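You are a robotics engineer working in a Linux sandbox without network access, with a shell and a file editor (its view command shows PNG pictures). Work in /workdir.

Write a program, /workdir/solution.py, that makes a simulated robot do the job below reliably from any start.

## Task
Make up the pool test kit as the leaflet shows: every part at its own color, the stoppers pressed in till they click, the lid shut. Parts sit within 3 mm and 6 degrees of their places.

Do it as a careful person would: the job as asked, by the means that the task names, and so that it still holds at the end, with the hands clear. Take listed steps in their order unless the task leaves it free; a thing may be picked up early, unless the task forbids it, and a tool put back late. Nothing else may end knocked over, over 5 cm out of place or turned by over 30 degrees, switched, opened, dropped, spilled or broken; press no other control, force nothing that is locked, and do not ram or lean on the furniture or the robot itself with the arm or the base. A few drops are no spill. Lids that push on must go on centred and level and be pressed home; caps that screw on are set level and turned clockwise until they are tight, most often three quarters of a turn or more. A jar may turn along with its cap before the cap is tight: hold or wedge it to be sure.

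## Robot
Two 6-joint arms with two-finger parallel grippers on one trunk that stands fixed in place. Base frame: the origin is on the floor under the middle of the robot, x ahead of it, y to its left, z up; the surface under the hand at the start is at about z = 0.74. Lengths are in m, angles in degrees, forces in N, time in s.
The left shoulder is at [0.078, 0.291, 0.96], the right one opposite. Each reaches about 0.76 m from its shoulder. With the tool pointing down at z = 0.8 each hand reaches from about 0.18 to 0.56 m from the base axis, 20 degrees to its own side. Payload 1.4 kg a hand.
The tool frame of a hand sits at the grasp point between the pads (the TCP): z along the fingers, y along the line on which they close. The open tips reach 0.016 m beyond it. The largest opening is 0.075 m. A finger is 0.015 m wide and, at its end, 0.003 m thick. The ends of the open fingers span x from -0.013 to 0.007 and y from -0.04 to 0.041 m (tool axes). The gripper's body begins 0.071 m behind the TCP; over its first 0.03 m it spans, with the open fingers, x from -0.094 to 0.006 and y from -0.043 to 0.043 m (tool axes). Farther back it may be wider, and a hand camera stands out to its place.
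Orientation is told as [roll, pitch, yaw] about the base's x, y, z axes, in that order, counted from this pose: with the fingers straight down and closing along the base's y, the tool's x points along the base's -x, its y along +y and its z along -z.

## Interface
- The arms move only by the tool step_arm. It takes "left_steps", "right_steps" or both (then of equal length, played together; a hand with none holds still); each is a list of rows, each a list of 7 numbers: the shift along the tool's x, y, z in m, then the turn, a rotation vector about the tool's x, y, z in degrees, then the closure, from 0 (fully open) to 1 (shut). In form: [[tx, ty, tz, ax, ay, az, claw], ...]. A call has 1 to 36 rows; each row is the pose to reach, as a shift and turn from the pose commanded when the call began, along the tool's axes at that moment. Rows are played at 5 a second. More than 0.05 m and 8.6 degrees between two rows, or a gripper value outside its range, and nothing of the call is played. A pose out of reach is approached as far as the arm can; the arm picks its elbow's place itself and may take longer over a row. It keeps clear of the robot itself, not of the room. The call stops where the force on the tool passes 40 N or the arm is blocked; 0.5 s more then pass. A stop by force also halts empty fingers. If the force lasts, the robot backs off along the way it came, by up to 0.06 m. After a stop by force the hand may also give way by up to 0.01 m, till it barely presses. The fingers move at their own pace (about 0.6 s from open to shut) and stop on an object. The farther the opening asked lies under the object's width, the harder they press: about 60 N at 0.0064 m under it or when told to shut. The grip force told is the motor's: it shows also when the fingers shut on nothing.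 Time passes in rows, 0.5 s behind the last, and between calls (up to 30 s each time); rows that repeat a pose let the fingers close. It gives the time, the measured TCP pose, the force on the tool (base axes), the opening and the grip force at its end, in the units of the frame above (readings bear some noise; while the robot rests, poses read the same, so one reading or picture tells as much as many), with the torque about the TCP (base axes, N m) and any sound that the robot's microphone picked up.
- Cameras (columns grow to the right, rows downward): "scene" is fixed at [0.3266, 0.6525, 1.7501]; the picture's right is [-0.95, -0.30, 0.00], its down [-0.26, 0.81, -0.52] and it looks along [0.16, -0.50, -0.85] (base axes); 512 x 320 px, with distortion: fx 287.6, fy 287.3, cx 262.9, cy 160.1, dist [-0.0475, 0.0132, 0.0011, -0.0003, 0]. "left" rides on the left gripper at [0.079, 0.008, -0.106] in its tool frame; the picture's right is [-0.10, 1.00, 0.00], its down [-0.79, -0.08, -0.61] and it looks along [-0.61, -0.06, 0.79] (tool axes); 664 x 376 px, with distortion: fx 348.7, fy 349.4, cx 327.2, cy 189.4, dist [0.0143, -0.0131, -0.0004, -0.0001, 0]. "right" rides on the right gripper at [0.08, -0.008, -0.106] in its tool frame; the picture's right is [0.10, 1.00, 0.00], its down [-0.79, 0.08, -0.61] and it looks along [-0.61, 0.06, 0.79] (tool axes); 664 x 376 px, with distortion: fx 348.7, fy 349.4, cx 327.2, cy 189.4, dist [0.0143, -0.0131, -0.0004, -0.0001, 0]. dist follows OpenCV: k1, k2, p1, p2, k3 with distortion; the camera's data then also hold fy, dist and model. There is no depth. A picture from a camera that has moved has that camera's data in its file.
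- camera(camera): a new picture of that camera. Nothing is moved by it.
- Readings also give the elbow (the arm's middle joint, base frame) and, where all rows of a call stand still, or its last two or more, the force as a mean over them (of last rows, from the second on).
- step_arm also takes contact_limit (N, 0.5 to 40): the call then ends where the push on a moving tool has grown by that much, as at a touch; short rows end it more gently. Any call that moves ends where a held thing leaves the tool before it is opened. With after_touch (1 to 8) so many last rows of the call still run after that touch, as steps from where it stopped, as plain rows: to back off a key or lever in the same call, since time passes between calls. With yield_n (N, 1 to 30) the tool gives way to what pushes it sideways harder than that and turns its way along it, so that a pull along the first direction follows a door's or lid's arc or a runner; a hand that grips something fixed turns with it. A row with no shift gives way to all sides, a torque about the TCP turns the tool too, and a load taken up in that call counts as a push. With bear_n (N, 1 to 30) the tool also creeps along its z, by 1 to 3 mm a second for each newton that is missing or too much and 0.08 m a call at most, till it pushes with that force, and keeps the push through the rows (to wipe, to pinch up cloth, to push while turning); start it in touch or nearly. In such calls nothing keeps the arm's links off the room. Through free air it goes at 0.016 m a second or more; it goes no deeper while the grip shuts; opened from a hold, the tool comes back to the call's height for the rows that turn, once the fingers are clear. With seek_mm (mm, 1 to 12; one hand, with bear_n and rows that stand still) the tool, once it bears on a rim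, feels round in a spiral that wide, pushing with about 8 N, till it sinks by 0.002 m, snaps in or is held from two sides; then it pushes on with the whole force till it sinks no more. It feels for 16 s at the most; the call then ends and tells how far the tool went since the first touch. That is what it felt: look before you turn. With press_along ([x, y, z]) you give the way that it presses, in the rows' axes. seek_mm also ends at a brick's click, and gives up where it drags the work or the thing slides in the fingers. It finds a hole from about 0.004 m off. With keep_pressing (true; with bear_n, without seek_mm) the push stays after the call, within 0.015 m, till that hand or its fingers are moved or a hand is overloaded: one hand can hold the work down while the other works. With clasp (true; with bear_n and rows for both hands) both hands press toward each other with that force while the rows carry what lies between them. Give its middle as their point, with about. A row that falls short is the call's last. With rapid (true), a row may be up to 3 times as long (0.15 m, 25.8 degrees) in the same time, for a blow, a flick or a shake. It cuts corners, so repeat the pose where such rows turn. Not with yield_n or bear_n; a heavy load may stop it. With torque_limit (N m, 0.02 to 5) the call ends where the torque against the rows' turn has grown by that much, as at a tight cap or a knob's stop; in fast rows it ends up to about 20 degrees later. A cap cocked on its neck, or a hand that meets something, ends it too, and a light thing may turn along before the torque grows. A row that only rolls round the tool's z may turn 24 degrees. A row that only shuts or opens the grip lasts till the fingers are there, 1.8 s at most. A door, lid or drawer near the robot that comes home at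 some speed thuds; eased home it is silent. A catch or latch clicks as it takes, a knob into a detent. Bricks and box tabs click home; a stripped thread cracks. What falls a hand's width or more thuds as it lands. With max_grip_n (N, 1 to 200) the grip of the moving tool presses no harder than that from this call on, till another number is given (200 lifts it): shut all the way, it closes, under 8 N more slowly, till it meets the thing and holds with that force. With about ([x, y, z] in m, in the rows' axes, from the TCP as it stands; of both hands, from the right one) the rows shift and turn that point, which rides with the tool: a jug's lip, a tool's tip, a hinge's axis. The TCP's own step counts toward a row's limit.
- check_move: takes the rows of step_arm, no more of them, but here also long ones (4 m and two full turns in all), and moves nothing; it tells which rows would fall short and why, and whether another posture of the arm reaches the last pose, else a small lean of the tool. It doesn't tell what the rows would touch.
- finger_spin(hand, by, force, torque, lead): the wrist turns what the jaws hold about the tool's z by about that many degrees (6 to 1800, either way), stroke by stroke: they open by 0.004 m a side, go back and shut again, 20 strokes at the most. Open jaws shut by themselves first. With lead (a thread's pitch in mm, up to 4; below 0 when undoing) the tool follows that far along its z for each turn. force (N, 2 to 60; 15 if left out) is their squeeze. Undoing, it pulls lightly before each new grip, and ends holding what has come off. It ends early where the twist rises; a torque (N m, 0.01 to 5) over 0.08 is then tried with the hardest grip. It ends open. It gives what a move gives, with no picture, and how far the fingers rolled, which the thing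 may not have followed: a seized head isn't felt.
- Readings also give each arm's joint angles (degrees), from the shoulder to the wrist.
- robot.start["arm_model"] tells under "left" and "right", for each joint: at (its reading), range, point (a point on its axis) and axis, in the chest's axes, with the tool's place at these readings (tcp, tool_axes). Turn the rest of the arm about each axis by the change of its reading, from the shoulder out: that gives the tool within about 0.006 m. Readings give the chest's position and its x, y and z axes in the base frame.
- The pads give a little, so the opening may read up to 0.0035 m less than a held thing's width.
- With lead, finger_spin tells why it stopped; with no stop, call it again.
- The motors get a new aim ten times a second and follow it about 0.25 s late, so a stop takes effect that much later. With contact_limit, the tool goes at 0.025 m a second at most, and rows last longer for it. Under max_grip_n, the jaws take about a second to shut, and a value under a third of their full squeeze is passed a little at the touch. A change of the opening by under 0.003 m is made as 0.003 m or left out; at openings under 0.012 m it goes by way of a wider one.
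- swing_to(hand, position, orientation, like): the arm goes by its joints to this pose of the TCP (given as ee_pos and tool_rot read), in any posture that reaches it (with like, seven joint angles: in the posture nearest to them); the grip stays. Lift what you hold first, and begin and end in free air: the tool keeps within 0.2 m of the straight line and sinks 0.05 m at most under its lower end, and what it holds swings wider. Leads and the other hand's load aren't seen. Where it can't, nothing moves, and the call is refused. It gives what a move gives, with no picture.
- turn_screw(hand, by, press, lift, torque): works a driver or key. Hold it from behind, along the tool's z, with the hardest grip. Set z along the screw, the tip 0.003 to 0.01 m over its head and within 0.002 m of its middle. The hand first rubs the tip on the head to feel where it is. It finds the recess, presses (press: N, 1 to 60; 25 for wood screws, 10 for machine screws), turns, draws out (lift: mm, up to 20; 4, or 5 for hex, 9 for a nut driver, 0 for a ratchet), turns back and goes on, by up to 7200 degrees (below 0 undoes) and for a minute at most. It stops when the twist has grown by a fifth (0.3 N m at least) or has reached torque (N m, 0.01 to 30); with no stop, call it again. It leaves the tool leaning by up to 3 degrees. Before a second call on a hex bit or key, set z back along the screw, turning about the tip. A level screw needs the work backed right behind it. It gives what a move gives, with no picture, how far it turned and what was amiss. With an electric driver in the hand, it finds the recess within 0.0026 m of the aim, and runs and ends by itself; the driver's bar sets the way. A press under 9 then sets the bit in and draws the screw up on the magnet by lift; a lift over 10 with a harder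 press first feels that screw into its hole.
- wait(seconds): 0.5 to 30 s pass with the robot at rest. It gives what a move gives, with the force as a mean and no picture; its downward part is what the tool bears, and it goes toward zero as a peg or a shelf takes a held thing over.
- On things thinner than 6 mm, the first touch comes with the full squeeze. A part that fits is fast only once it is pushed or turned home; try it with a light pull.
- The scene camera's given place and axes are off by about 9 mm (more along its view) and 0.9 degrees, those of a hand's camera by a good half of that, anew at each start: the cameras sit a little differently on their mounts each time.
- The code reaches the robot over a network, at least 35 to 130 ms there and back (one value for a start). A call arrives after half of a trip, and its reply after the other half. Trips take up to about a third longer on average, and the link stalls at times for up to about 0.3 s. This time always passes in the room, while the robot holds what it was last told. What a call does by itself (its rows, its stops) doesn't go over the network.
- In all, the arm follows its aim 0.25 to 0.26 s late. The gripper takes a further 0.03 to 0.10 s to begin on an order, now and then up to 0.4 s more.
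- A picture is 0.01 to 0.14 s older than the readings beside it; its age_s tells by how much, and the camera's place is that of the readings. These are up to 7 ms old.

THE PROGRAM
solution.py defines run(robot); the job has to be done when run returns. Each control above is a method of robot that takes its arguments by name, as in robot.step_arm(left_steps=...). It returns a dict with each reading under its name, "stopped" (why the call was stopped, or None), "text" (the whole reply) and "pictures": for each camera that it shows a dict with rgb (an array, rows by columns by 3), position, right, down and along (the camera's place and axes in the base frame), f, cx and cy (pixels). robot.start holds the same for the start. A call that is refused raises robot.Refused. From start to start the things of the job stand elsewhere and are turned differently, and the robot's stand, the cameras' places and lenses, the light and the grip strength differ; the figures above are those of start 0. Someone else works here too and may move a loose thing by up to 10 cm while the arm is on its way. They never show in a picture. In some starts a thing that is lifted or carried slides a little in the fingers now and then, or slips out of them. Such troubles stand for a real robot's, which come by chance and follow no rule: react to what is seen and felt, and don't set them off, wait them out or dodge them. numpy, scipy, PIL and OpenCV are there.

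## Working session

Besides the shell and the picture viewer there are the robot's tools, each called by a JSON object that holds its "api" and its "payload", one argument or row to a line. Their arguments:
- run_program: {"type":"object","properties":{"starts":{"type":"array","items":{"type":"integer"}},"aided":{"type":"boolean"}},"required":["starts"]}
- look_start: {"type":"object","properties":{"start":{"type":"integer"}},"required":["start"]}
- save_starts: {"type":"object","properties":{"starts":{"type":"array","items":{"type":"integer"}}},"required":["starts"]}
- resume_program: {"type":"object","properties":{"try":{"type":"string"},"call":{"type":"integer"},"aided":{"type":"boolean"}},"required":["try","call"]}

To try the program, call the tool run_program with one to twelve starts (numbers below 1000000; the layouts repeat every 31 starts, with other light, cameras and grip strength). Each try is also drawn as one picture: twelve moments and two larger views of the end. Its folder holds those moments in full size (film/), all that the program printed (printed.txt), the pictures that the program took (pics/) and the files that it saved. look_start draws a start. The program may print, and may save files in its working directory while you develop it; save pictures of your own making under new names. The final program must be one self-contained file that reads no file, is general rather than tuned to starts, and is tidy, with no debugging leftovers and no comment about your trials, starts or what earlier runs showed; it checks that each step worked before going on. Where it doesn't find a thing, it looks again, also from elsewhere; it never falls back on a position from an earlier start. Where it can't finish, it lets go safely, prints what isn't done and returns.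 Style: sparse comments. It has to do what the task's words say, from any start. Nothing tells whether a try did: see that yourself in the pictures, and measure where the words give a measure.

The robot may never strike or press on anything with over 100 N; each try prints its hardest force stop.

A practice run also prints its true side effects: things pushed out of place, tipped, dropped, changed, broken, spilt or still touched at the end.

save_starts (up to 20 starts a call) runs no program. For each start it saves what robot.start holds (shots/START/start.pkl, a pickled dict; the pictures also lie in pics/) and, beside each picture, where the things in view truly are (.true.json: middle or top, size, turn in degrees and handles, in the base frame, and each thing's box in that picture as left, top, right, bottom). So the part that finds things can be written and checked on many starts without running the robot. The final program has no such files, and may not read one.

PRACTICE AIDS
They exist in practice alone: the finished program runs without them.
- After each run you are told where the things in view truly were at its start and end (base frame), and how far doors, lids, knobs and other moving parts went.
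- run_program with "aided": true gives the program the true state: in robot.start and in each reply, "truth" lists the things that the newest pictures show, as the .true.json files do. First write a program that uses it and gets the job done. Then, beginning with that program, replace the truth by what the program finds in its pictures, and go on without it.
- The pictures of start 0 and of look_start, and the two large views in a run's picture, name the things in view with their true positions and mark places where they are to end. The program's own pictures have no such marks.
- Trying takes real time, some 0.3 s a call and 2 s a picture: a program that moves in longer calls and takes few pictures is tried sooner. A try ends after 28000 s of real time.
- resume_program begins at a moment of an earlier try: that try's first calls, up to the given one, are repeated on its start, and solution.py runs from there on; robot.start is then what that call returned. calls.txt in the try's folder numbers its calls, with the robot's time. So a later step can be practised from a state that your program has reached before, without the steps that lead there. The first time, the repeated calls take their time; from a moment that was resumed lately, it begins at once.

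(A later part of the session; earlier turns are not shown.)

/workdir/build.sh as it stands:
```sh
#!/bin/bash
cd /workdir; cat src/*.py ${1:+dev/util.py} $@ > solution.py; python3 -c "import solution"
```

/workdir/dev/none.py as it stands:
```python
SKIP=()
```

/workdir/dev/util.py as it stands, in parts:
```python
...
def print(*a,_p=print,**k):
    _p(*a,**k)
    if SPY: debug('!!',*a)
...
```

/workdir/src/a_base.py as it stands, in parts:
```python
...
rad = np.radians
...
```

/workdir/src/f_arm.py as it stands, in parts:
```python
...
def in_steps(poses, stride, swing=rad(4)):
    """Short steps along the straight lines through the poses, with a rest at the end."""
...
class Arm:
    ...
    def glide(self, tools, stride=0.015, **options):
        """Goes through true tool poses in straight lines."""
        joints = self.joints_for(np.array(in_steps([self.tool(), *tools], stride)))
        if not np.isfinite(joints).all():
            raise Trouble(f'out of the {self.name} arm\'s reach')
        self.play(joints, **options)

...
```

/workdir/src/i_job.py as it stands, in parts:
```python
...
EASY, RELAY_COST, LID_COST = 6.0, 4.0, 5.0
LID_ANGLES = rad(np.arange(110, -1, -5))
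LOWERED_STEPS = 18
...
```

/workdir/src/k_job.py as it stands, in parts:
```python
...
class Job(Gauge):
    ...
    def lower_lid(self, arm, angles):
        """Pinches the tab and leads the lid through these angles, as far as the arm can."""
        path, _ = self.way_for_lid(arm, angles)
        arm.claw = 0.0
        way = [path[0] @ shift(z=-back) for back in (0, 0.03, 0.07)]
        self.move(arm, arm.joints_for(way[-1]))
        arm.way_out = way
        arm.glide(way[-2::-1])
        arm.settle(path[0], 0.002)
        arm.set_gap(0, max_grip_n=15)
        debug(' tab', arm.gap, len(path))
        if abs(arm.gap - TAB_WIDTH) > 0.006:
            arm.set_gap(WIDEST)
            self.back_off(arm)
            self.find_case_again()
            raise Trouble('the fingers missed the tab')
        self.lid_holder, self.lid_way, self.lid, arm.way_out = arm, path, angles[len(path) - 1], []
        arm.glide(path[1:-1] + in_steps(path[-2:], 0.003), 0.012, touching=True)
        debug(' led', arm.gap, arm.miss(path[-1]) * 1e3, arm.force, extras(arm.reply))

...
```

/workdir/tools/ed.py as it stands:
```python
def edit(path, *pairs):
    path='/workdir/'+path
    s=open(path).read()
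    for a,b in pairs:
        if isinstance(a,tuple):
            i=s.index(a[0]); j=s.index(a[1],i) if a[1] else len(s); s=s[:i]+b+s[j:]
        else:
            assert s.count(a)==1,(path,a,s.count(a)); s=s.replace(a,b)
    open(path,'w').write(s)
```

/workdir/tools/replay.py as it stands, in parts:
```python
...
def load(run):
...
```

{"api": "run_program", "payload": {
  "starts": [4,5,10],
  "aided": true
}}

```text
start 4: the program ran to its end; ended at 1142 s after 699 calls; force stops 0; side effects: none; picture: runs/050_start4/film.png
truly, at the start (base frame, m): green reagent bottle middle [0.412, 0.363, 0.782], turned 176.0 degrees; red reagent bottle middle [0.39, 0.31, 0.782], turned 109.0 degrees; purple reagent bottle middle [0.353, 0.028, 0.782], turned -84.0 degrees; yellow reagent bottle middle [0.508, 0.423, 0.782], turned -10.0 degrees; black reagent bottle middle [0.362, 0.127, 0.782], turned 27.0 degrees; blue reagent bottle middle [0.475, 0.317, 0.782], turned -88.0 degrees; pink reagent bottle middle [0.67, 0.219, 0.782], turned -178.0 degrees; orange reagent bottle middle [0.335, 0.245, 0.782], turned 121.0 degrees; large brown reagent bottle middle [0.452, -0.325, 0.788], turned -9.0 degrees; large white reagent bottle middle [0.704, -0.267, 0.788], turned 61.0 degrees; twin comparator block middle [0.447, -0.222, 0.78], turned -21.0 degrees; red color slide middle [0.58, -0.251, 0.79], turned -69.0 degrees; yellow color slide middle [0.562, -0.205, 0.79], turned -69.0 degrees; sample tube middle [0.332, -0.044, 0.778], turned -54.0 degrees; stirrer middle [0.599, -0.297, 0.792], turned -69.0 degrees; red stopper middle [0.347, -0.26, 0.751], turned 73.0 degrees
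truly, at the end (base frame, m): green reagent bottle middle [0.492, 0.096, 0.786], turned 126.0 degrees; red reagent bottle middle [0.545, 0.143, 0.786], turned 49.0 degrees; purple reagent bottle middle [0.493, 0.006, 0.786], turned -95.0 degrees; yellow reagent bottle middle [0.545, 0.005, 0.786], turned -51.0 degrees; black reagent bottle middle [0.545, 0.051, 0.786], turned 16.0 degrees; blue reagent bottle middle [0.493, 0.051, 0.786], turned -138.0 degrees; pink reagent bottle middle [0.492, 0.142, 0.786], turned 142.0 degrees; orange reagent bottle middle [0.545, 0.097, 0.786], turned 120.0 degrees; large brown reagent bottle middle [0.543, -0.041, 0.792], turned 70.0 degrees; large white reagent bottle middle [0.543, -0.091, 0.792], turned 122.0 degrees; twin comparator block middle [0.438, 0.025, 0.784], turned -90.0 degrees; red color slide middle [0.438, 0.04, 0.796], turned -90.0 degrees; yellow color slide middle [0.437, 0.01, 0.796], turned -90.0 degrees; sample tube middle [0.491, -0.04, 0.782], turned -67.0 degrees; stirrer middle [0.491, -0.09, 0.79], turned -43.0 degrees; red stopper middle [0.438, 0.065, 0.827], turned 152.0 degrees
truly, parts that move: test kit lid turns from 0 (shut) to 110 (open) degrees: 110 at the start, 110 to 110 on the way, 110 at the end
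stirrer: it sits askew.
The kit is made up and its lid is shut.

start 5: the program ran to its end; ended at 1140 s after 653 calls; force stops 0; side effects: none; picture: runs/050_start5/film.png
truly, at the start (base frame, m): green reagent bottle middle [0.502, 0.274, 0.782], turned -7.0 degrees; red reagent bottle middle [0.647, 0.209, 0.782], turned 23.0 degrees; purple reagent bottle middle [0.345, 0.256, 0.782], turned 54.0 degrees; yellow reagent bottle middle [0.392, 0.313, 0.782], turned -10.0 degrees; black reagent bottle middle [0.578, 0.313, 0.782], turned -16.0 degrees; blue reagent bottle middle [0.327, 0.096, 0.782], turned 174.0 degrees; pink reagent bottle middle [0.275, 0.366, 0.782], turned 143.0 degrees; orange reagent bottle middle [0.368, 0.191, 0.782], turned -123.0 degrees; large brown reagent bottle middle [0.443, -0.381, 0.788], turned 143.0 degrees; large white reagent bottle middle [0.413, -0.495, 0.788], turned 125.0 degrees; twin comparator block middle [0.392, -0.258, 0.78], turned -94.0 degrees; red color slide middle [0.58, -0.304, 0.79], turned -85.0 degrees; yellow color slide middle [0.576, -0.254, 0.79], turned -85.0 degrees; sample tube middle [0.6, -0.182, 0.778], turned 125.0 degrees; stirrer middle [0.586, -0.353, 0.792], turned -85.0 degrees; red stopper middle [0.374, -0.345, 0.751], turned 1.0 degrees
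truly, at the end (base frame, m): green reagent bottle middle [0.442, 0.047, 0.786], turned -77.0 degrees; red reagent bottle middle [0.495, 0.094, 0.786], turned -47.0 degrees; purple reagent bottle middle [0.442, -0.045, 0.786], turned 23.0 degrees; yellow reagent bottle middle [0.494, -0.046, 0.786], turned -50.0 degrees; black reagent bottle middle [0.495, 0.001, 0.786], turned -46.0 degrees; blue reagent bottle middle [0.442, 0.002, 0.786], turned 114.0 degrees; pink reagent bottle middle [0.442, 0.093, 0.786], turned 23.0 degrees; orange reagent bottle middle [0.495, 0.046, 0.786], turned -122.0 degrees; large brown reagent bottle middle [0.492, -0.092, 0.792], turned -148.0 degrees; large white reagent bottle middle [0.491, -0.141, 0.792], turned -166.0 degrees; twin comparator block middle [0.388, -0.026, 0.784], turned -90.0 degrees; red color slide middle [0.388, -0.011, 0.796], turned -90.0 degrees; yellow color slide middle [0.388, -0.04, 0.796], turned -90.0 degrees; sample tube middle [0.441, -0.09, 0.782], turned 134.0 degrees; stirrer middle [0.441, -0.141, 0.79], turned -60.0 degrees; red stopper middle [0.388, 0.014, 0.827], turned 102.0 degrees
The kit is made up and its lid is shut.

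start 10: the program ran to its end; ended at 1082 s after 647 calls; force stops 0; side effects: none; picture: runs/050_start10/film.png
truly, at the start (base frame, m): green reagent bottle middle [0.38, 0.346, 0.782], turned -154.0 degrees; red reagent bottle middle [0.606, 0.401, 0.782], turned -144.0 degrees; purple reagent bottle middle [0.606, 0.133, 0.782], turned 59.0 degrees; yellow reagent bottle middle [0.44, 0.375, 0.782], turned 12.0 degrees; black reagent bottle middle [0.337, 0.201, 0.782], turned 126.0 degrees; blue reagent bottle middle [0.481, 0.268, 0.782], turned 100.0 degrees; pink reagent bottle middle [0.335, 0.409, 0.782], turned 176.0 degrees; orange reagent bottle middle [0.498, 0.189, 0.782], turned 22.0 degrees; large brown reagent bottle middle [0.432, -0.454, 0.788], turned 108.0 degrees; large white reagent bottle middle [0.467, -0.369, 0.788], turned -59.0 degrees; twin comparator block middle [0.304, -0.141, 0.78], turned -111.0 degrees; red color slide middle [0.57, -0.284, 0.79], turned -99.0 degrees; yellow color slide middle [0.578, -0.234, 0.79], turned -99.0 degrees; sample tube middle [0.406, -0.391, 0.778], turned -132.0 degrees; stirrer middle [0.563, -0.333, 0.792], turned -99.0 degrees; red stopper middle [0.411, -0.3, 0.751], turned 91.0 degrees
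truly, at the end (base frame, m): green reagent bottle middle [0.442, 0.048, 0.786], turned 124.0 degrees; red reagent bottle middle [0.495, 0.092, 0.786], turned 144.0 degrees; purple reagent bottle middle [0.443, -0.046, 0.786], turned 86.0 degrees; yellow reagent bottle middle [0.495, -0.045, 0.786], turned -40.0 degrees; black reagent bottle middle [0.495, 0.0, 0.786], turned 115.0 degrees; blue reagent bottle middle [0.443, 0.0, 0.786], turned 57.0 degrees; orange reagent bottle middle [0.494, 0.046, 0.786], turned -1.0 degrees; large brown reagent bottle middle [0.492, -0.092, 0.792], turned -165.0 degrees; large white reagent bottle middle [0.49, -0.141, 0.792], turned -2.0 degrees; twin comparator block middle [0.388, -0.025, 0.784], turned -90.0 degrees; red color slide middle [0.388, -0.01, 0.796], turned -90.0 degrees; yellow color slide middle [0.388, -0.04, 0.796], turned -89.0 degrees; sample tube middle [0.441, -0.09, 0.782], turned -86.0 degrees; stirrer middle [0.441, -0.142, 0.79], turned -75.0 degrees; red stopper middle [0.388, 0.015, 0.827], turned 178.0 degrees; yellow stopper middle [0.388, -0.065, 0.827], turned 147.0 degrees
truly, parts that move: test kit lid turns from 0 (shut) to 110 (open) degrees: 110 at the start, 25.4 to 110 on the way, 110 at the end
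stirrer: it sits askew.
The kit is made up and its lid is shut.
```

View /workdir/runs/050_start4/film.png

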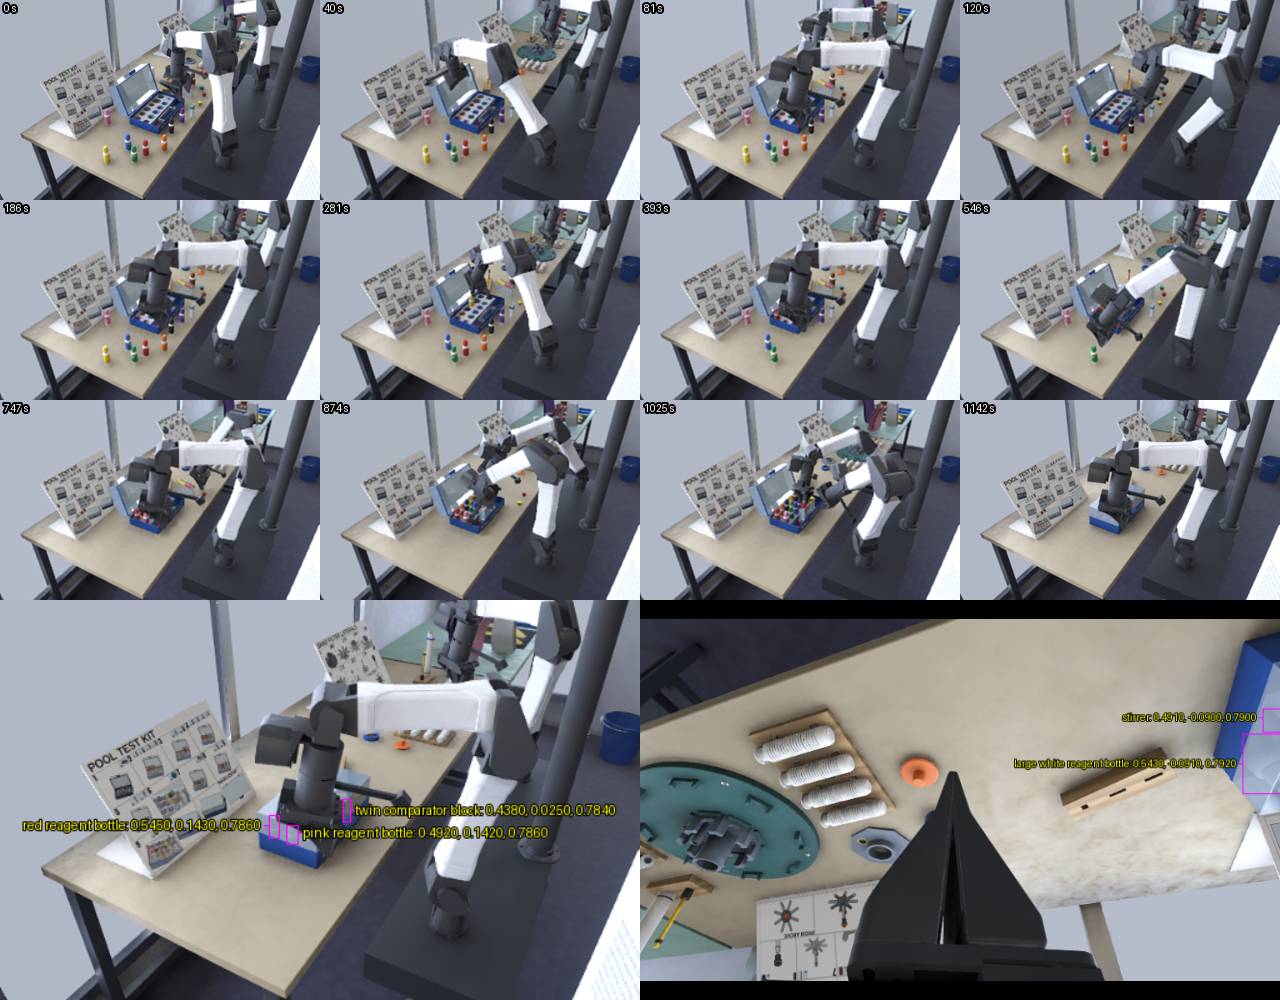

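```bash
cd /workdir; for s in 4 5 10; do echo == $s; grep -n -E "!!|tab |released|led " runs/050_start$s/debug.txt | cut -c1-200 | head -20; done; ls runs/050_start4 | head -20;  ls runs/050_start4/film
```

```text
== 4
224:[399 91s] !! stirrer: it sits askew.
465:[689 141s]  tab 0.05 23
466:[691 141s]  led 0.05 [1.08 0.54 1.02] [0.7 0.  0.7] {'heard': 'thud'}
467:[693 141s]  released thud
468:[698 141s]  tab 0.0 0.708 51 [ 2.79  2.03  2.36  9.42 -1.49 -3.43] true [0.491, -0.09, 0.79] tilt 0 z [0.744, 0.836]
469:[698 141s] !! The kit is made up and its lid is shut.
== 5
226:[401 89s]  tab 0.05 18
227:[403 89s]  led 0.05 [0.44 2.12 0.11] [-0.2  0.   1.3] {}
233:[417 90s]  released 
418:[643 126s]  tab 0.05 23
419:[645 126s]  led 0.05 [-0.51 -1.68  1.45] [0.  0.  0.4] {}
420:[647 126s]  released 
421:[652 126s]  tab 0.0 0.931 67 [ 0.69 -0.79 -2.38  5.5  -0.1  -2.76] true [0.441, -0.141, 0.79] tilt 0 z [0.744, 0.836]
422:[652 126s] !! The kit is made up and its lid is shut.
== 10
125:[240 64s]  tab 0.05 18
126:[242 64s]  led 0.05 [-0.41 -0.95 -0.57] [1.  1.6 0.2] {}
132:[256 65s]  released 
220:[377 85s] !! stirrer: it sits askew.
431:[637 130s]  tab 0.05 23
432:[639 130s]  led 0.05 [-1.43 -0.24 -1.26] [-0.2 -0.5 -0.5] {}
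433:[641 130s]  released thud
434:[646 131s]  tab 0.0 0.917 66 [ 0.84 -3.38 -2.51 -7.67 -3.75 -3.61] true [0.441, -0.142, 0.79] tilt 0 z [0.744, 0.836]
435:[646 131s] !! The kit is made up and its lid is shut.
calls.txt
d0127_see.jpg
d0130_see.jpg
d0134_held.jpg
d0138_case.jpg
d0138_held.jpg
d0141_case.jpg
d0141_held.jpg
d0148_case.jpg
d0148_doneleft.jpg
d0151_see.jpg
d0154_see.jpg
d0158_held.jpg
d0162_case.jpg
d0162_held.jpg
d0165_case.jpg
d0165_held.jpg
d0172_case.jpg
d0172_doneleft.jpg
d0175_see.jpg
00_0s.png
01_40s.png
02_81s.png
03_120s.png
04_186s.png
05_281s.png
06_393s.png
07_546s.png
08_747s.png
09_874s.png
10_1025s.png
11_1142s.png
```

```bash
cd /workdir; for d in runs/0{2,3,5}*; do if grep -q "made up" $d/printed.txt 2>/dev/null; then echo $d $(grep -E " led | released " $d/debug.txt | tail -2 | cut -d']' -f2- | cut -c1-90 | tr '\n' ' '); fi; done; cd tools; python3 - <<'EOF'
import pickle
for r in ['050_start4','050_start5','050_start10']:
    L=pickle.load(open(f'/workdir/runs/{r}/log.pkl','rb'))
    for e in L['log'][-2:]:
        print(r,e['n'],[ {k:v for k,v in t.items() if k in('name','now','centre','size')} for t in e['truth'] if 'lid' in t['name']])
EOF
```

```text
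runs/026_start4 led 0.05 [ 4.38 -0.3 6.1 ] [-0.4 -2.4 1.2] {'heard': 'thud'} released thud
runs/027_start6 led 0.05 [0.18 1.41 0.72] [ 1. -0.8 0.5] {} released
runs/027_start8 led 0.05 [-0.62 -1.62 -0.92] [ 0.9 1.1 -0.2] {} released thud
runs/031_start13 led 0.05 [ 0.05 0.64 -0.8 ] [-1.4 1.3 -0.3] {} released thud
runs/031_start3 led 0.05 [-0.53 -0.86 -1.27] [-0.8 1.3 -0.6] {} released thud
runs/034_start0 led 0.05 [-0.53 0.48 -0.95] [-1.2 0.2 0.8] {} released
runs/034_start12 led 0.05 [0.63 0.66 0.96] [0. 0.1 0.5] {} released
runs/034_start14 led 0.05 [-1.48 0.33 -0.36] [0.5 0.8 0.2] {} released
runs/034_start9 led 0.05 [-2.45 0.17 -0.29] [-3.6 2.5 1.3] {} released
runs/035_start1 led 0.05 [ 0.09 -1.46 0.95] [0.3 1.6 0.4] {} released
runs/035_start11 led 0.05 [-0.41 -1.63 0.67] [ 1.4 -0.4 0.6] {} released thud
runs/035_start2 led 0.05 [ 1.3 -1.97 -0.29] [-0.3 1.9 2.6] {'heard': 'thud'} released thud
runs/035_start7 led 0.05 [-1.22 0.54 0.44] [-0.8 -2.7 -1.8] {} released thud
runs/050_start10 led 0.05 [-1.43 -0.24 -1.26] [-0.2 -0.5 -0.5] {} released thud
runs/050_start4 led 0.05 [1.08 0.54 1.02] [0.7 0. 0.7] {'heard': 'thud'} released thud
runs/050_start5 led 0.05 [-0.51 -1.68 1.45] [0. 0. 0.4] {} released
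050_start4 685 [{'name': 'red color slide', 'centre': [0.438, 0.04, 0.796], 'size': [0.022, 0.004, 0.088]}, {'name': 'yellow color slide', 'centre': [0.437, 0.01, 0.796], 'size': [0.022, 0.004, 0.088]}]
050_start4 698 [{'name': 'red color slide', 'centre': [0.438, 0.04, 0.796], 'size': [0.022, 0.004, 0.088]}, {'name': 'yellow color slide', 'centre': [0.437, 0.01, 0.796], 'size': [0.022, 0.004, 0.088]}]
050_start5 640 [{'name': 'red color slide', 'centre': [0.388, -0.011, 0.796], 'size': [0.022, 0.004, 0.088]}, {'name': 'yellow color slide', 'centre': [0.388, -0.039, 0.796], 'size': [0.022, 0.004, 0.088]}]
050_start5 652 [{'name': 'red color slide', 'centre': [0.388, -0.011, 0.796], 'size': [0.022, 0.004, 0.088]}, {'name': 'yellow color slide', 'centre': [0.388, -0.04, 0.796], 'size': [0.022, 0.004, 0.088]}]
050_start10 634 [{'name': 'yellow color slide', 'centre': [0.388, -0.039, 0.796], 'size': [0.022, 0.004, 0.088]}]
050_start10 646 [{'name': 'red color slide', 'centre': [0.388, -0.01, 0.796], 'size': [0.022, 0.004, 0.088]}, {'name': 'yellow color slide', 'centre': [0.388, -0.04, 0.796], 'size': [0.022, 0.004, 0.088]}]
```

```bash
cd /workdir; cat src/f_arm.py
```

```text
# ---------------------------------------------------------------- the arms

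# The error model's terms and how large they may be: the stand's height and lean and the joints' sag,
# shared by both arms; then for each arm its joints' zeros, its camera's mount and its own mount.
SAG = rad([0.03, 0.08, 0.37, 1.15])
SHARED_SPREAD = np.r_[0.01, rad([1, 1, 0.03, 0.1, 0.15, 0.3])]
ARM_SPREAD = np.r_[[rad(2)] * 6, [0.006] * 3, [rad(0.6)] * 3, [0.001] * 3, [rad(0.1)] * 3]
JOINT_PLAY = rad([0.12, 0.04, 0.04, 0.05, 0.08, 0.08])
# How far each joint stays behind its command: always, and for each N m that gravity puts on it.
FRICTION, LOAD_FRICTION = rad([0.14, 0.07, 0.19, 0.14, 0.2, 0.18]), rad([0, 0.03, 0, 0.075, 0, 0])
STIFFNESS = np.array([80, 80, 80, 15, 15, 15])
CHANCE_MISS = sigmas(3, 0.6)


def in_steps(poses, stride, swing=rad(4)):
    """Short steps along the straight lines through the poses, with a rest at the end."""
    steps = []
    for start, end in zip(poses, poses[1:]):
        change = six_of(inv(start) @ end)
        count = int(max(np.linalg.norm(change[:3]) / stride, np.linalg.norm(change[3:]) / swing)) + 1
        steps += [start @ step(change * (k + 1) / count) for k in range(count)]
    return steps + steps[-1:]


class Arm:
    def __init__(self, robot, name):
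        self.robot, self.name = robot, name
        self.side = 1 if name == 'left' else -1
        self.read(robot.start)
        data = robot.start['pictures'][name]
        axes = Rotation.from_matrix(np.c_[data['right'], data['down'], data['along']]).as_matrix()
        self.given_lens = inv(forward(self.side, self.joints)[0]) @ pose(axes, data['position'])
        self.set_errors(np.zeros(len(SHARED_SPREAD)), np.zeros(len(ARM_SPREAD)))
        self.claw, self.aim = 1 - self.gap / WIDEST, self.reading()
        self.balance = np.ones(3, np.float32)
        self.load, self.weight, self.way_out, self.sounds = np.zeros((0, 4)), 0.0, [], ''
        self.shunned, self.case_seen = [], None

    def set_errors(self, shared, own):
        chest, mount = shift(z=0.96), shift(*shoulder(self.side))
        self.base = chest @ step([0, 0, *shared[:3], 0]) @ inv(chest) @ mount @ step(own[12:]) @ inv(mount)
        self.sag = np.r_[0, SAG + shared[3:], 0]
        self.zeros = own[:6]
        self.lens = self.given_lens @ step(own[6:12])

    def read(self, reply):
        def value(key):
            return np.array(reply[f'{self.name}_{key}'], float)
        a = value('joint angles')
        told = rad([-self.side * a[0], a[1], a[3] - 90, a[4], self.side * (a[5] - 90), -self.side * a[6]])
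        roll, pitch, yaw = rad(value('tool_rot'))
        solved = inverse(self.side, pose(tool_axes(yaw, -pitch, roll), value('ee_pos')))
        self.joints = (told + solved) / 2 if np.all(abs(solved - told) < rad(0.5)) else told
        self.gap, self.grip, self.force = float(value('finger_gap')), float(value('grip_force')), value('contact_force')
        self.reply = reply

    def true_joints(self, joints):
        return joints + self.zeros + self.sag * gravity_torques(self.side, joints)

    def tool(self, joints=None):
        """Where the tool truly is at these readings."""
        return self.base @ forward(self.side, self.true_joints(self.joints if joints is None else joints))[0]

    def joints_for(self, tool):
        joints = inverse(self.side, inv(self.base) @ tool) - self.zeros
        return joints - self.sag * gravity_torques(self.side, joints)

    def reading(self):
        return forward(self.side, self.joints)[0]

    def hand(self):
        return hand_spheres(round(max(self.gap, (1 - self.claw) * WIDEST), 3))

    def spheres(self):
        return np.r_[self.hand(), self.load]

    def send(self, aims, **options):
        """Commands these poses, which are told as the readings are, one a row."""
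        aims = in_steps([self.aim, *aims], 0.048, rad(8.3))[:-1]
        for first in range(0, len(aims), 36):
            rows = [six_of(inv(self.aim) @ aim) for aim in aims[first:first + 36]]
            rows = [[*map(float, row[:3]), *map(float, np.degrees(row[3:])), float(self.claw)] for row in rows]
            try:
                self.read(self.robot.step_arm(**{f'{self.name}_steps': rows}, **options))
            except self.robot.Refused as reason:
                self.aim = self.reading()
                raise Trouble(f'a move was refused: {reason}') from None
            self.sounds += str(self.reply.get('heard') or '')
            self.aim = aims[first + len(rows) - 1]
            short = any('out of reach' in key for key in self.reply)
            if self.reply['stopped'] or short and np.linalg.norm((self.aim - self.reading())[:3, 3]) > 0.006:
                self.aim = self.reading()
                self.shunned.append(self.tool())
                raise Trouble(f'the {self.name} arm was stopped: {self.reply["stopped"] or "out of reach"}')

    def play(self, path, touching=False, **options):
        """Runs through joint readings, aiming ahead of them by what friction and the load will take."""
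        path, leads = np.array(path), [0]
        bands = FRICTION + LOAD_FRICTION * abs(gravity_torques(self.side, path))
        for change, band in zip(np.diff([self.joints, *path], axis=0), bands):
            leads.append(np.clip(leads[-1] + 5 * change, -band, band))
        tools = forward(self.side, path)[0]
        levers = (forward(self.side, path[:, None] + 1e-5 * np.eye(6))[0][..., 2, 3] - tools[:, 2, 3:]) / 1e-5
        self.send(forward(self.side, path + leads[1:] + self.weight * levers / STIFFNESS)[0], **options)
        if len(path) > 3 and not touching:
            self.aim = self.aim @ step(0.25 * np.clip(six_of(inv(tools[-1]) @ self.reading()), -CHANCE_MISS, CHANCE_MISS))

    def between(self, start, end, stride=0.04, swing=rad(7)):
        """Readings from start to end, the last steps shorter."""
        tools = forward(self.side, np.linspace(start, end, 9))[0]
        steps = [six_of(inv(a) @ b) for a, b in zip(tools, tools[1:])]
        count = 8 * max(max(np.linalg.norm(s[:3]) / stride, np.linalg.norm(s[3:]) / swing) for s in steps)
        if count <= 1:
            return [end]
        weights = np.r_[0.5, np.ones(int(np.ceil(count - 1))), 0.5]
        return list(start + (np.cumsum(weights) / weights.sum())[:, None] * (end - start))

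    def follow(self, waypoints, **options):
        path, last = [], self.joints
        for joints in waypoints:
            path += self.between(last, joints) + [joints]
            last = joints
        if path:
            self.play(path, **options)

    def glide(self, tools, stride=0.015, **options):
        """Goes through true tool poses in straight lines."""
        joints = self.joints_for(np.array(in_steps([self.tool(), *tools], stride)))
        if not np.isfinite(joints).all():
            raise Trouble(f'out of the {self.name} arm\'s reach')
        self.play(joints, **options)

    def miss(self, tool, point=np.zeros(3)):
        """How far this point of the tool is from where it should be."""
        return apply(tool, point) - apply(self.tool(), point)

    def settle(self, tool, tolerance, point=np.zeros(3), tries=3):
        """Corrects for what was left of the last move."""
        extra = np.zeros(3)
        for _ in range(tries):
            if np.linalg.norm(self.miss(tool, point) * [1, 1, 0.5]) > tolerance:
                self.glide([shift(*extra) @ tool])
                extra += 0.6 * self.miss(tool, point)

    def ease(self):
        """Ends a push by aiming at where the tool is."""
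        self.send(in_steps([self.aim, self.reading()], 0.015))

    def set_gap(self, gap, **options):
        self.claw = float(np.clip(1 - gap / WIDEST, 0, 1))
        self.send([self.aim] * 2, **options)

    def look(self):
        self.read(self.robot.wait(seconds=0.7))
        return Picture(self.robot.camera(camera=self.name)['pictures'][self.name], self)


def fit_fingers(pictures):
    """The tool's pose as its own camera sees it, with the information on it."""
    blend = copy.copy(pictures[0])
    blend.rgb = np.percentile([p.rgb for p in pictures], 75, axis=0).astype(np.uint8)
    outline = Outline()
    for sign in (1, -1):
        corners = [(FINGER_FRONT, sign * (blend.gap / 2 + thick), z) for z, thick in FINGER_SIDE]
        for start, end in zip(corners, corners[1:]):
            outline.line(start, end, (0, sign, 0), (0.7, 0.7, 0.7), 0.001)
        outline.add((FINGER_FRONT, sign * (blend.gap / 2 + 0.001), FINGER_TIP), (0, 1, 0), UP, (0.7, 0.7, 0.7))
    fit = Fit(blend, blend.tool, ARM_SPREAD[6:12], lambda _: outline.array(), known_step,
              np.zeros_like(blend.hand), (30, 15, 7, 3, 2, 1.5))
    return inv(blend.camera) @ fit.pose, fit


FINGER_SIDE = np.array([[14, 2.6], [0, 5.0], [-11, 7.0], [-44, 21.0]]) * MM
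FINGER_TIP = 0.016


def calibrate(arms, sightings, case, fingers):
    """Fits the arms' errors and the case's pose to (picture, camera in the case, information) sightings."""
    spread = np.r_[0.1, 0.1, 1, SHARED_SPREAD, ARM_SPREAD, ARM_SPREAD]
    edge = 3 + len(SHARED_SPREAD)

    def use(x):
        for arm, own in zip(arms, x[edge:].reshape(2, -1)):
            arm.set_errors(x[3:edge], own)
        return standing(case[0, 3] + x[0], case[1, 3] + x[1], yaw_of(case) + x[2])

    whiten = []
    for picture, camera, information in sightings:
        seen = play_covariance(picture, case) + inv(information)
        whiten.append(inv(np.linalg.cholesky(seen)))

    def misses(x):
        frame, rows = use(x), [x / spread]
        for arm in arms:
            mine = [k for k, sighting in enumerate(sightings) if sighting[0].arm is arm]
            if mine:
                cameras = arm.tool(np.array([sightings[k][0].joints for k in mine])) @ arm.lens
                rows += [whiten[k] @ six_of(inv(frame) @ camera @ inv(sightings[k][1]))
                         for k, camera in zip(mine, cameras)]
            if arm in fingers:
                rows.append(six_of(arm.lens @ fingers[arm])[:3] / 0.0005)
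        return np.concatenate(rows)

    result = least_squares(misses, np.zeros(len(spread)), x_scale=spread, loss='soft_l1', f_scale=2.5, max_nfev=25)
    return use(result.x), result


def play_covariance(picture, frame):
    """How the joints' play makes a thing at `frame` seem to move, in the thing's own axes."""
    arm = picture.arm
    tools = arm.tool(picture.joints + np.r_[np.zeros((1, 6)), np.diag(JOINT_PLAY)])
    moves = np.array([six_of(inv(frame) @ tool @ inv(tools[0]) @ frame) for tool in tools[1:]])
    return moves.T @ moves + np.diag(np.r_[[0.0004] * 3, [rad(0.03)] * 3] ** 2)
```

```bash
cd /workdir/tools; python3 - <<'EOF'
import pickle
for r in ['050_start4','050_start5','050_start10']:
    L=pickle.load(open(f'/workdir/runs/{r}/log.pkl','rb'))
    e=L['log'][-1]
    print(r,e['n'],len(e['truth']),[t['name'] for t in e['truth']])
    print([(e['n'],t.get('now')) for e in L['log'] for t in e['truth'] if t['name']=='test kit lid'][-8:])
print(L['truth']['test kit lid'])
EOF
grep -n "TAB_\|def lid_frame" -A1 ../src/c_case.py | head -40
```

```text
050_start4 698 16 ['green reagent bottle', 'red reagent bottle', 'purple reagent bottle', 'yellow reagent bottle', 'black reagent bottle', 'blue reagent bottle', 'pink reagent bottle', 'orange reagent bottle', 'large brown reagent bottle', 'large white reagent bottle', 'twin comparator block', 'red color slide', 'yellow color slide', 'sample tube', 'stirrer', 'red stopper']
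[]
050_start5 652 16 ['green reagent bottle', 'red reagent bottle', 'purple reagent bottle', 'yellow reagent bottle', 'black reagent bottle', 'blue reagent bottle', 'pink reagent bottle', 'orange reagent bottle', 'large brown reagent bottle', 'large white reagent bottle', 'twin comparator block', 'red color slide', 'yellow color slide', 'sample tube', 'stirrer', 'red stopper']
[]
050_start10 646 16 ['green reagent bottle', 'red reagent bottle', 'purple reagent bottle', 'yellow reagent bottle', 'black reagent bottle', 'blue reagent bottle', 'pink reagent bottle', 'orange reagent bottle', 'large brown reagent bottle', 'large white reagent bottle', 'twin comparator block', 'red color slide', 'yellow color slide', 'sample tube', 'stirrer', 'red stopper']
[(265, 110.0), (275, 110.0), (278, 110.0), (283, 110.0), (287, 110.0), (290, 110.0), (297, 110.0), (314, 110.0)]
{'name': 'test kit lid', 'centre': [0.597, -0.025, 0.851], 'handles': [[0.594, -0.025, 0.949]], 'moves': 'turns', 'axis': [0.0, 1.0, 0.0], 'pivot': [0.524, -0.025, 0.785], 'now': 110.0, 'shut_open': [0.0, 110.0]}
8:TAB_PINCH, TAB_WIDTH = np.array([-0.18, 0.0, 0.01]), 0.05
9-LID_LENGTH, LID_DEPTH, LID_OPEN = 0.168, 0.066, rad(110)
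--
36:def lid_frame(case, angle):
37-    """At the hinge, with x running back from the lid's free edge and z out through its top."""
```

View /workdir/runs/050_start4/d0698_lid.jpg

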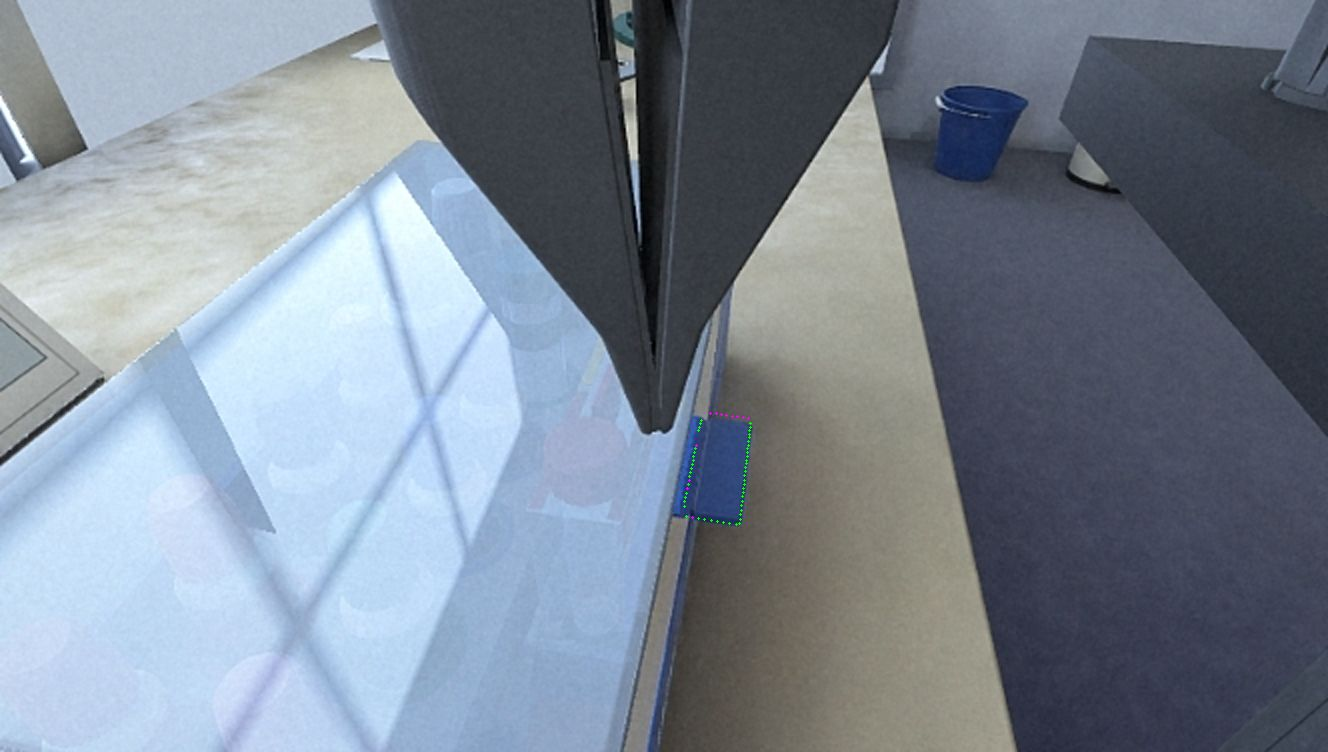

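```bash
cd /workdir; cat > tools/e.py <<'EOF'
from ed import edit
edit('src/i_job.py',("LID_ANGLES = rad(np.arange(110, -1, -5))","LID_ANGLES = rad(np.r_[110:-1:-5, -2])"))
edit('src/k_job.py',("arm.glide(path[1:-1] + in_steps(path[-2:], 0.003), 0.012, touching=True)","arm.glide(path[1:-2] + in_steps(path[-3:], 0.0015), 0.012, touching=True)"))
EOF
cd tools; python3 e.py; cd ..; ./build.sh dev/none.py
```

```text
(no output)
```

{"api": "run_program", "payload": {
  "starts": [15,16,17,18,19],
  "aided": true
}}

```text
start 15: the program ran to its end; ended at 1039 s after 626 calls; force stops 0; side effects: none; picture: runs/051_start15/film.png
truly, at the start (base frame, m): green reagent bottle middle [0.353, 0.077, 0.782], turned -118.0 degrees; red reagent bottle middle [0.545, 0.24, 0.782], turned 147.0 degrees; purple reagent bottle middle [0.368, 0.133, 0.782], turned -76.0 degrees; yellow reagent bottle middle [0.568, 0.166, 0.782], turned 87.0 degrees; black reagent bottle middle [0.421, 0.424, 0.782], turned 115.0 degrees; blue reagent bottle middle [0.452, 0.336, 0.782], turned -33.0 degrees; pink reagent bottle middle [0.536, 0.335, 0.782], turned -95.0 degrees; orange reagent bottle middle [0.354, 0.212, 0.782], turned 64.0 degrees; large brown reagent bottle middle [0.481, -0.216, 0.788], turned 58.0 degrees; large white reagent bottle middle [0.517, -0.414, 0.788], turned -7.0 degrees; twin comparator block middle [0.683, -0.333, 0.78], turned -174.0 degrees; red color slide middle [0.576, -0.274, 0.79], turned -84.0 degrees; yellow color slide middle [0.571, -0.224, 0.79], turned -84.0 degrees; sample tube middle [0.401, -0.225, 0.778], turned 167.0 degrees; stirrer middle [0.583, -0.323, 0.792], turned -84.0 degrees; red stopper middle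 [0.337, -0.227, 0.751], turned -58.0 degrees
truly, at the end (base frame, m): green reagent bottle middle [0.493, 0.046, 0.786], turned -121.0 degrees; red reagent bottle middle [0.544, 0.093, 0.786], turned 94.0 degrees; purple reagent bottle middle [0.493, -0.044, 0.786], turned -99.0 degrees; yellow reagent bottle middle [0.545, -0.046, 0.786], turned 64.0 degrees; black reagent bottle middle [0.544, 0.0, 0.786], turned 63.0 degrees; blue reagent bottle middle [0.493, 0.0, 0.786], turned -75.0 degrees; pink reagent bottle middle [0.493, 0.093, 0.786], turned -158.0 degrees; orange reagent bottle middle [0.545, 0.046, 0.786], turned 41.0 degrees; large brown reagent bottle middle [0.541, -0.091, 0.792], turned 95.0 degrees; large white reagent bottle middle [0.541, -0.142, 0.792], turned 51.0 degrees; twin comparator block middle [0.438, -0.024, 0.784], turned -90.0 degrees; red color slide middle [0.439, -0.01, 0.796], turned -90.0 degrees; yellow color slide middle [0.438, -0.039, 0.796], turned -90.0 degrees; sample tube middle [0.49, -0.091, 0.782], turned -176.0 degrees; stirrer middle [0.49, -0.14, 0.79], turned -62.0 degrees; red stopper middle [0.438, 0.016, 0.827], turned 11.0 degrees
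The kit is made up and its lid is shut.

start 16: the program ran to its end; ended at 1324 s after 699 calls; force stops 0; side effects: none; picture: runs/051_start16/film.png
truly, at the start (base frame, m): green reagent bottle middle [0.555, 0.274, 0.782], turned -107.0 degrees; red reagent bottle middle [0.457, 0.337, 0.782], turned 69.0 degrees; purple reagent bottle middle [0.335, 0.271, 0.782], turned -104.0 degrees; yellow reagent bottle middle [0.482, 0.213, 0.782], turned 74.0 degrees; black reagent bottle middle [0.306, 0.153, 0.782], turned -134.0 degrees; blue reagent bottle middle [0.555, 0.168, 0.782], turned 166.0 degrees; pink reagent bottle middle [0.574, 0.381, 0.782], turned 165.0 degrees; orange reagent bottle middle [0.622, 0.262, 0.782], turned 92.0 degrees; large brown reagent bottle middle [0.682, -0.204, 0.788], turned 34.0 degrees; large white reagent bottle middle [0.385, -0.237, 0.788], turned -112.0 degrees; twin comparator block middle [0.688, -0.403, 0.78], turned 13.0 degrees; red color slide middle [0.493, -0.299, 0.79], turned -117.0 degrees; yellow color slide middle [0.517, -0.255, 0.79], turned -117.0 degrees; sample tube middle [0.305, -0.186, 0.778], turned -147.0 degrees; stirrer middle [0.472, -0.345, 0.792], turned -117.0 degrees; red stopper middle [0.259, -0.212, 0.751], turned -87.0 degrees
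truly, at the end (base frame, m): green reagent bottle middle [0.441, 0.048, 0.786], turned -177.0 degrees; red reagent bottle middle [0.495, 0.093, 0.786], turned 11.0 degrees; purple reagent bottle middle [0.441, -0.045, 0.786], turned -134.0 degrees; yellow reagent bottle middle [0.494, -0.045, 0.786], turned 35.0 degrees; black reagent bottle middle [0.494, 0.001, 0.786], turned -122.0 degrees; blue reagent bottle middle [0.441, 0.001, 0.786], turned -153.0 degrees; pink reagent bottle middle [0.443, 0.092, 0.786], turned 85.0 degrees; orange reagent bottle middle [0.494, 0.046, 0.786], turned 63.0 degrees; large brown reagent bottle middle [0.491, -0.091, 0.792], turned -6.0 degrees; large white reagent bottle middle [0.49, -0.141, 0.792], turned -71.0 degrees; twin comparator block middle [0.387, -0.024, 0.784], turned -90.0 degrees; red color slide middle [0.386, -0.01, 0.796], turned -90.0 degrees; yellow color slide middle [0.387, -0.039, 0.796], turned -89.0 degrees; sample tube middle [0.44, -0.09, 0.782], turned -147.0 degrees; stirrer middle [0.438, -0.141, 0.79], turned -81.0 degrees; red stopper middle [0.387, 0.016, 0.827], turned -67.0 degrees
block: it was not where it had been.
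The kit is made up and its lid is shut.

start 17: the program ran to its end; ended at 2096 s after 1007 calls; force stops 0; side effects: none; picture: runs/051_start17/film.png
truly, at the start (base frame, m): green reagent bottle middle [0.489, 0.274, 0.782], turned 166.0 degrees; red reagent bottle middle [0.487, 0.368, 0.782], turned -82.0 degrees; purple reagent bottle middle [0.606, 0.308, 0.782], turned 123.0 degrees; yellow reagent bottle middle [0.301, 0.215, 0.782], turned 26.0 degrees; black reagent bottle middle [0.376, 0.176, 0.782], turned -26.0 degrees; blue reagent bottle middle [0.52, 0.15, 0.782], turned -170.0 degrees; pink reagent bottle middle [0.449, 0.192, 0.782], turned -87.0 degrees; orange reagent bottle middle [0.573, 0.101, 0.782], turned -44.0 degrees; large brown reagent bottle middle [0.303, -0.121, 0.788], turned -172.0 degrees; large white reagent bottle middle [0.693, -0.324, 0.788], turned 14.0 degrees; twin comparator block middle [0.701, -0.198, 0.78], turned -19.0 degrees; red color slide middle [0.431, -0.329, 0.79], turned -116.0 degrees; yellow color slide middle [0.453, -0.284, 0.79], turned -116.0 degrees; sample tube middle [0.302, -0.181, 0.778], turned 62.0 degrees; stirrer middle [0.411, -0.375, 0.792], turned -116.0 degrees; red stopper middle [0.286, -0.388, 0.751], turned 170.0 degrees
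truly, at the end (base frame, m): green reagent bottle middle [0.48, 0.028, 0.786], turned 93.0 degrees; red reagent bottle middle [0.53, 0.077, 0.786], turned -135.0 degrees; purple reagent bottle middle [0.486, -0.066, 0.786], turned 80.0 degrees; yellow reagent bottle middle [0.539, -0.061, 0.786], turned -18.0 degrees; black reagent bottle middle [0.536, -0.016, 0.786], turned -40.0 degrees; blue reagent bottle middle [0.484, -0.02, 0.786], turned 167.0 degrees; pink reagent bottle middle [0.477, 0.073, 0.786], turned -131.0 degrees; orange reagent bottle middle [0.533, 0.031, 0.786], turned 6.0 degrees; large brown reagent bottle middle [0.538, -0.109, 0.792], turned -146.0 degrees; large white reagent bottle middle [0.543, -0.159, 0.792], turned 61.0 degrees; twin comparator block middle [0.431, -0.048, 0.784], turned -86.0 degrees; red color slide middle [0.43, -0.033, 0.796], turned -86.0 degrees; yellow color slide middle [0.431, -0.062, 0.796], turned -86.0 degrees; sample tube middle [0.487, -0.112, 0.782], turned 57.0 degrees; stirrer middle [0.494, -0.158, 0.79], turned -88.0 degrees; red stopper middle [0.286, -0.388, 0.751], turned 170.0 degrees
teal stopper: the fingers missed it.
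teal stopper: the fingers missed it.
teal stopper: the fingers missed it.
teal stopper: the fingers missed it.
teal stopper: the fingers missed it.
block: the fingers missed the tab.
block: it was not where it had been.
yellow stopper: the fingers missed it.
yellow stopper: the fingers missed it.
yellow stopper: it is not seen in its place.
Stopped: the yellow stopper was not found. Not done: yellow stopper, red stopper, the lid.

start 18: the program ran to its end; ended at 1184 s after 658 calls; force stops 0; side effects: none; picture: runs/051_start18/film.png
truly, at the start (base frame, m): green reagent bottle middle [0.339, 0.416, 0.782], turned -43.0 degrees; red reagent bottle middle [0.339, 0.504, 0.782], turned 142.0 degrees; purple reagent bottle middle [0.319, 0.31, 0.782], turned 137.0 degrees; yellow reagent bottle middle [0.27, 0.43, 0.782], turned -96.0 degrees; black reagent bottle middle [0.411, 0.423, 0.782], turned -84.0 degrees; blue reagent bottle middle [0.435, 0.532, 0.782], turned -167.0 degrees; pink reagent bottle middle [0.193, 0.439, 0.782], turned 139.0 degrees; orange reagent bottle middle [0.235, 0.515, 0.782], turned -54.0 degrees; large brown reagent bottle middle [0.589, -0.035, 0.788], turned -27.0 degrees; twin comparator block middle [0.446, -0.311, 0.78], turned 37.0 degrees; red color slide middle [0.462, -0.131, 0.79], turned -104.0 degrees; yellow color slide middle [0.474, -0.083, 0.79], turned -104.0 degrees; stirrer middle [0.452, -0.18, 0.792], turned -104.0 degrees; red stopper middle [0.293, -0.24, 0.751], turned -99.0 degrees; yellow stopper middle [0.316, -0.141, 0.751], turned -124.0 degrees; teal stopper middle [0.342, -0.191, 0.751], turned 114.0 degrees
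truly, at the end (base frame, m): green reagent bottle middle [0.393, 0.198, 0.786], turned -145.0 degrees; red reagent bottle middle [0.445, 0.244, 0.786], turned 61.0 degrees; purple reagent bottle middle [0.393, 0.106, 0.786], turned 105.0 degrees; yellow reagent bottle middle [0.444, 0.105, 0.786], turned -177.0 degrees; black reagent bottle middle [0.445, 0.15, 0.786], turned -145.0 degrees; blue reagent bottle middle [0.391, 0.151, 0.786], turned 83.0 degrees; pink reagent bottle middle [0.392, 0.244, 0.786], turned 38.0 degrees; orange reagent bottle middle [0.445, 0.197, 0.786], turned -165.0 degrees; large brown reagent bottle middle [0.442, 0.058, 0.792], turned -99.0 degrees; large white reagent bottle middle [0.442, 0.009, 0.792], turned 118.0 degrees; twin comparator block middle [0.338, 0.125, 0.784], turned -90.0 degrees; red color slide middle [0.337, 0.14, 0.796], turned -90.0 degrees; yellow color slide middle [0.337, 0.111, 0.796], turned -90.0 degrees; sample tube middle [0.391, 0.06, 0.782], turned -22.0 degrees; stirrer middle [0.389, 0.009, 0.79], turned -82.0 degrees; red stopper middle [0.338, 0.165, 0.827], turned -101.0 degrees
red stopper: it was not between the fingers.
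The kit is made up and its lid is shut.

start 19: the program ran to its end; ended at 1178 s after 580 calls; force stops 0; side effects: none; picture: runs/051_start19/film.png
truly, at the start (base frame, m): green reagent bottle middle [0.501, 0.27, 0.782], turned -132.0 degrees; red reagent bottle middle [0.636, 0.334, 0.782], turned 36.0 degrees; purple reagent bottle middle [0.429, 0.304, 0.782], turned 94.0 degrees; yellow reagent bottle middle [0.57, 0.307, 0.782], turned 18.0 degrees; black reagent bottle middle [0.551, 0.396, 0.782], turned -24.0 degrees; blue reagent bottle middle [0.369, 0.113, 0.782], turned -69.0 degrees; pink reagent bottle middle [0.635, 0.24, 0.782], turned -145.0 degrees; orange reagent bottle middle [0.431, 0.387, 0.782], turned -57.0 degrees; large brown reagent bottle middle [0.389, -0.22, 0.788], turned -158.0 degrees; large white reagent bottle middle [0.771, -0.16, 0.788], turned 21.0 degrees; twin comparator block middle [0.36, -0.357, 0.78], turned -13.0 degrees; red color slide middle [0.525, -0.172, 0.79], turned -114.0 degrees; yellow color slide middle [0.545, -0.126, 0.79], turned -114.0 degrees; sample tube middle [0.683, -0.11, 0.778], turned 1.0 degrees; stirrer middle [0.506, -0.219, 0.792], turned -114.0 degrees; red stopper middle [0.361, -0.108, 0.751], turned -51.0 degrees
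truly, at the end (base frame, m): red reagent bottle middle [0.545, 0.194, 0.786], turned -32.0 degrees; purple reagent bottle middle [0.493, 0.055, 0.786], turned 70.0 degrees; yellow reagent bottle middle [0.545, 0.055, 0.786], turned 0.0 degrees; black reagent bottle middle [0.545, 0.101, 0.786], turned -82.0 degrees; pink reagent bottle middle [0.492, 0.194, 0.786], turned -113.0 degrees; orange reagent bottle middle [0.545, 0.147, 0.786], turned -105.0 degrees; large brown reagent bottle middle [0.542, 0.008, 0.792], turned -107.0 degrees; large white reagent bottle middle [0.542, -0.041, 0.792], turned 43.0 degrees; twin comparator block middle [0.36, -0.357, 0.78], turned -13.0 degrees; red color slide middle [0.525, -0.172, 0.79], turned -114.0 degrees; yellow color slide middle [0.545, -0.126, 0.79], turned -114.0 degrees; sample tube middle [0.491, 0.01, 0.782], turned -30.0 degrees; stirrer middle [0.491, -0.04, 0.79], turned -97.0 degrees; yellow stopper middle [0.391, -0.159, 0.751], turned 141.0 degrees; teal stopper middle [0.491, 0.01, 0.823], turned 177.0 degrees; slotted lateral middle [0.363, -0.6, 0.761], turned 90.0 degrees
teal stopper: it was not between the fingers.
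block: no grip brings it to its place.
block: the left arm was stopped: out of reach.
block: the left arm was stopped: out of reach.
block: the left arm was stopped: out of reach.
block: the left arm was stopped: out of reach.
block: no grip brings it to its place.
Stopped: the block could not be put in its place. Not done: block, yellow slide, red slide, yellow stopper, red stopper, the lid.
```

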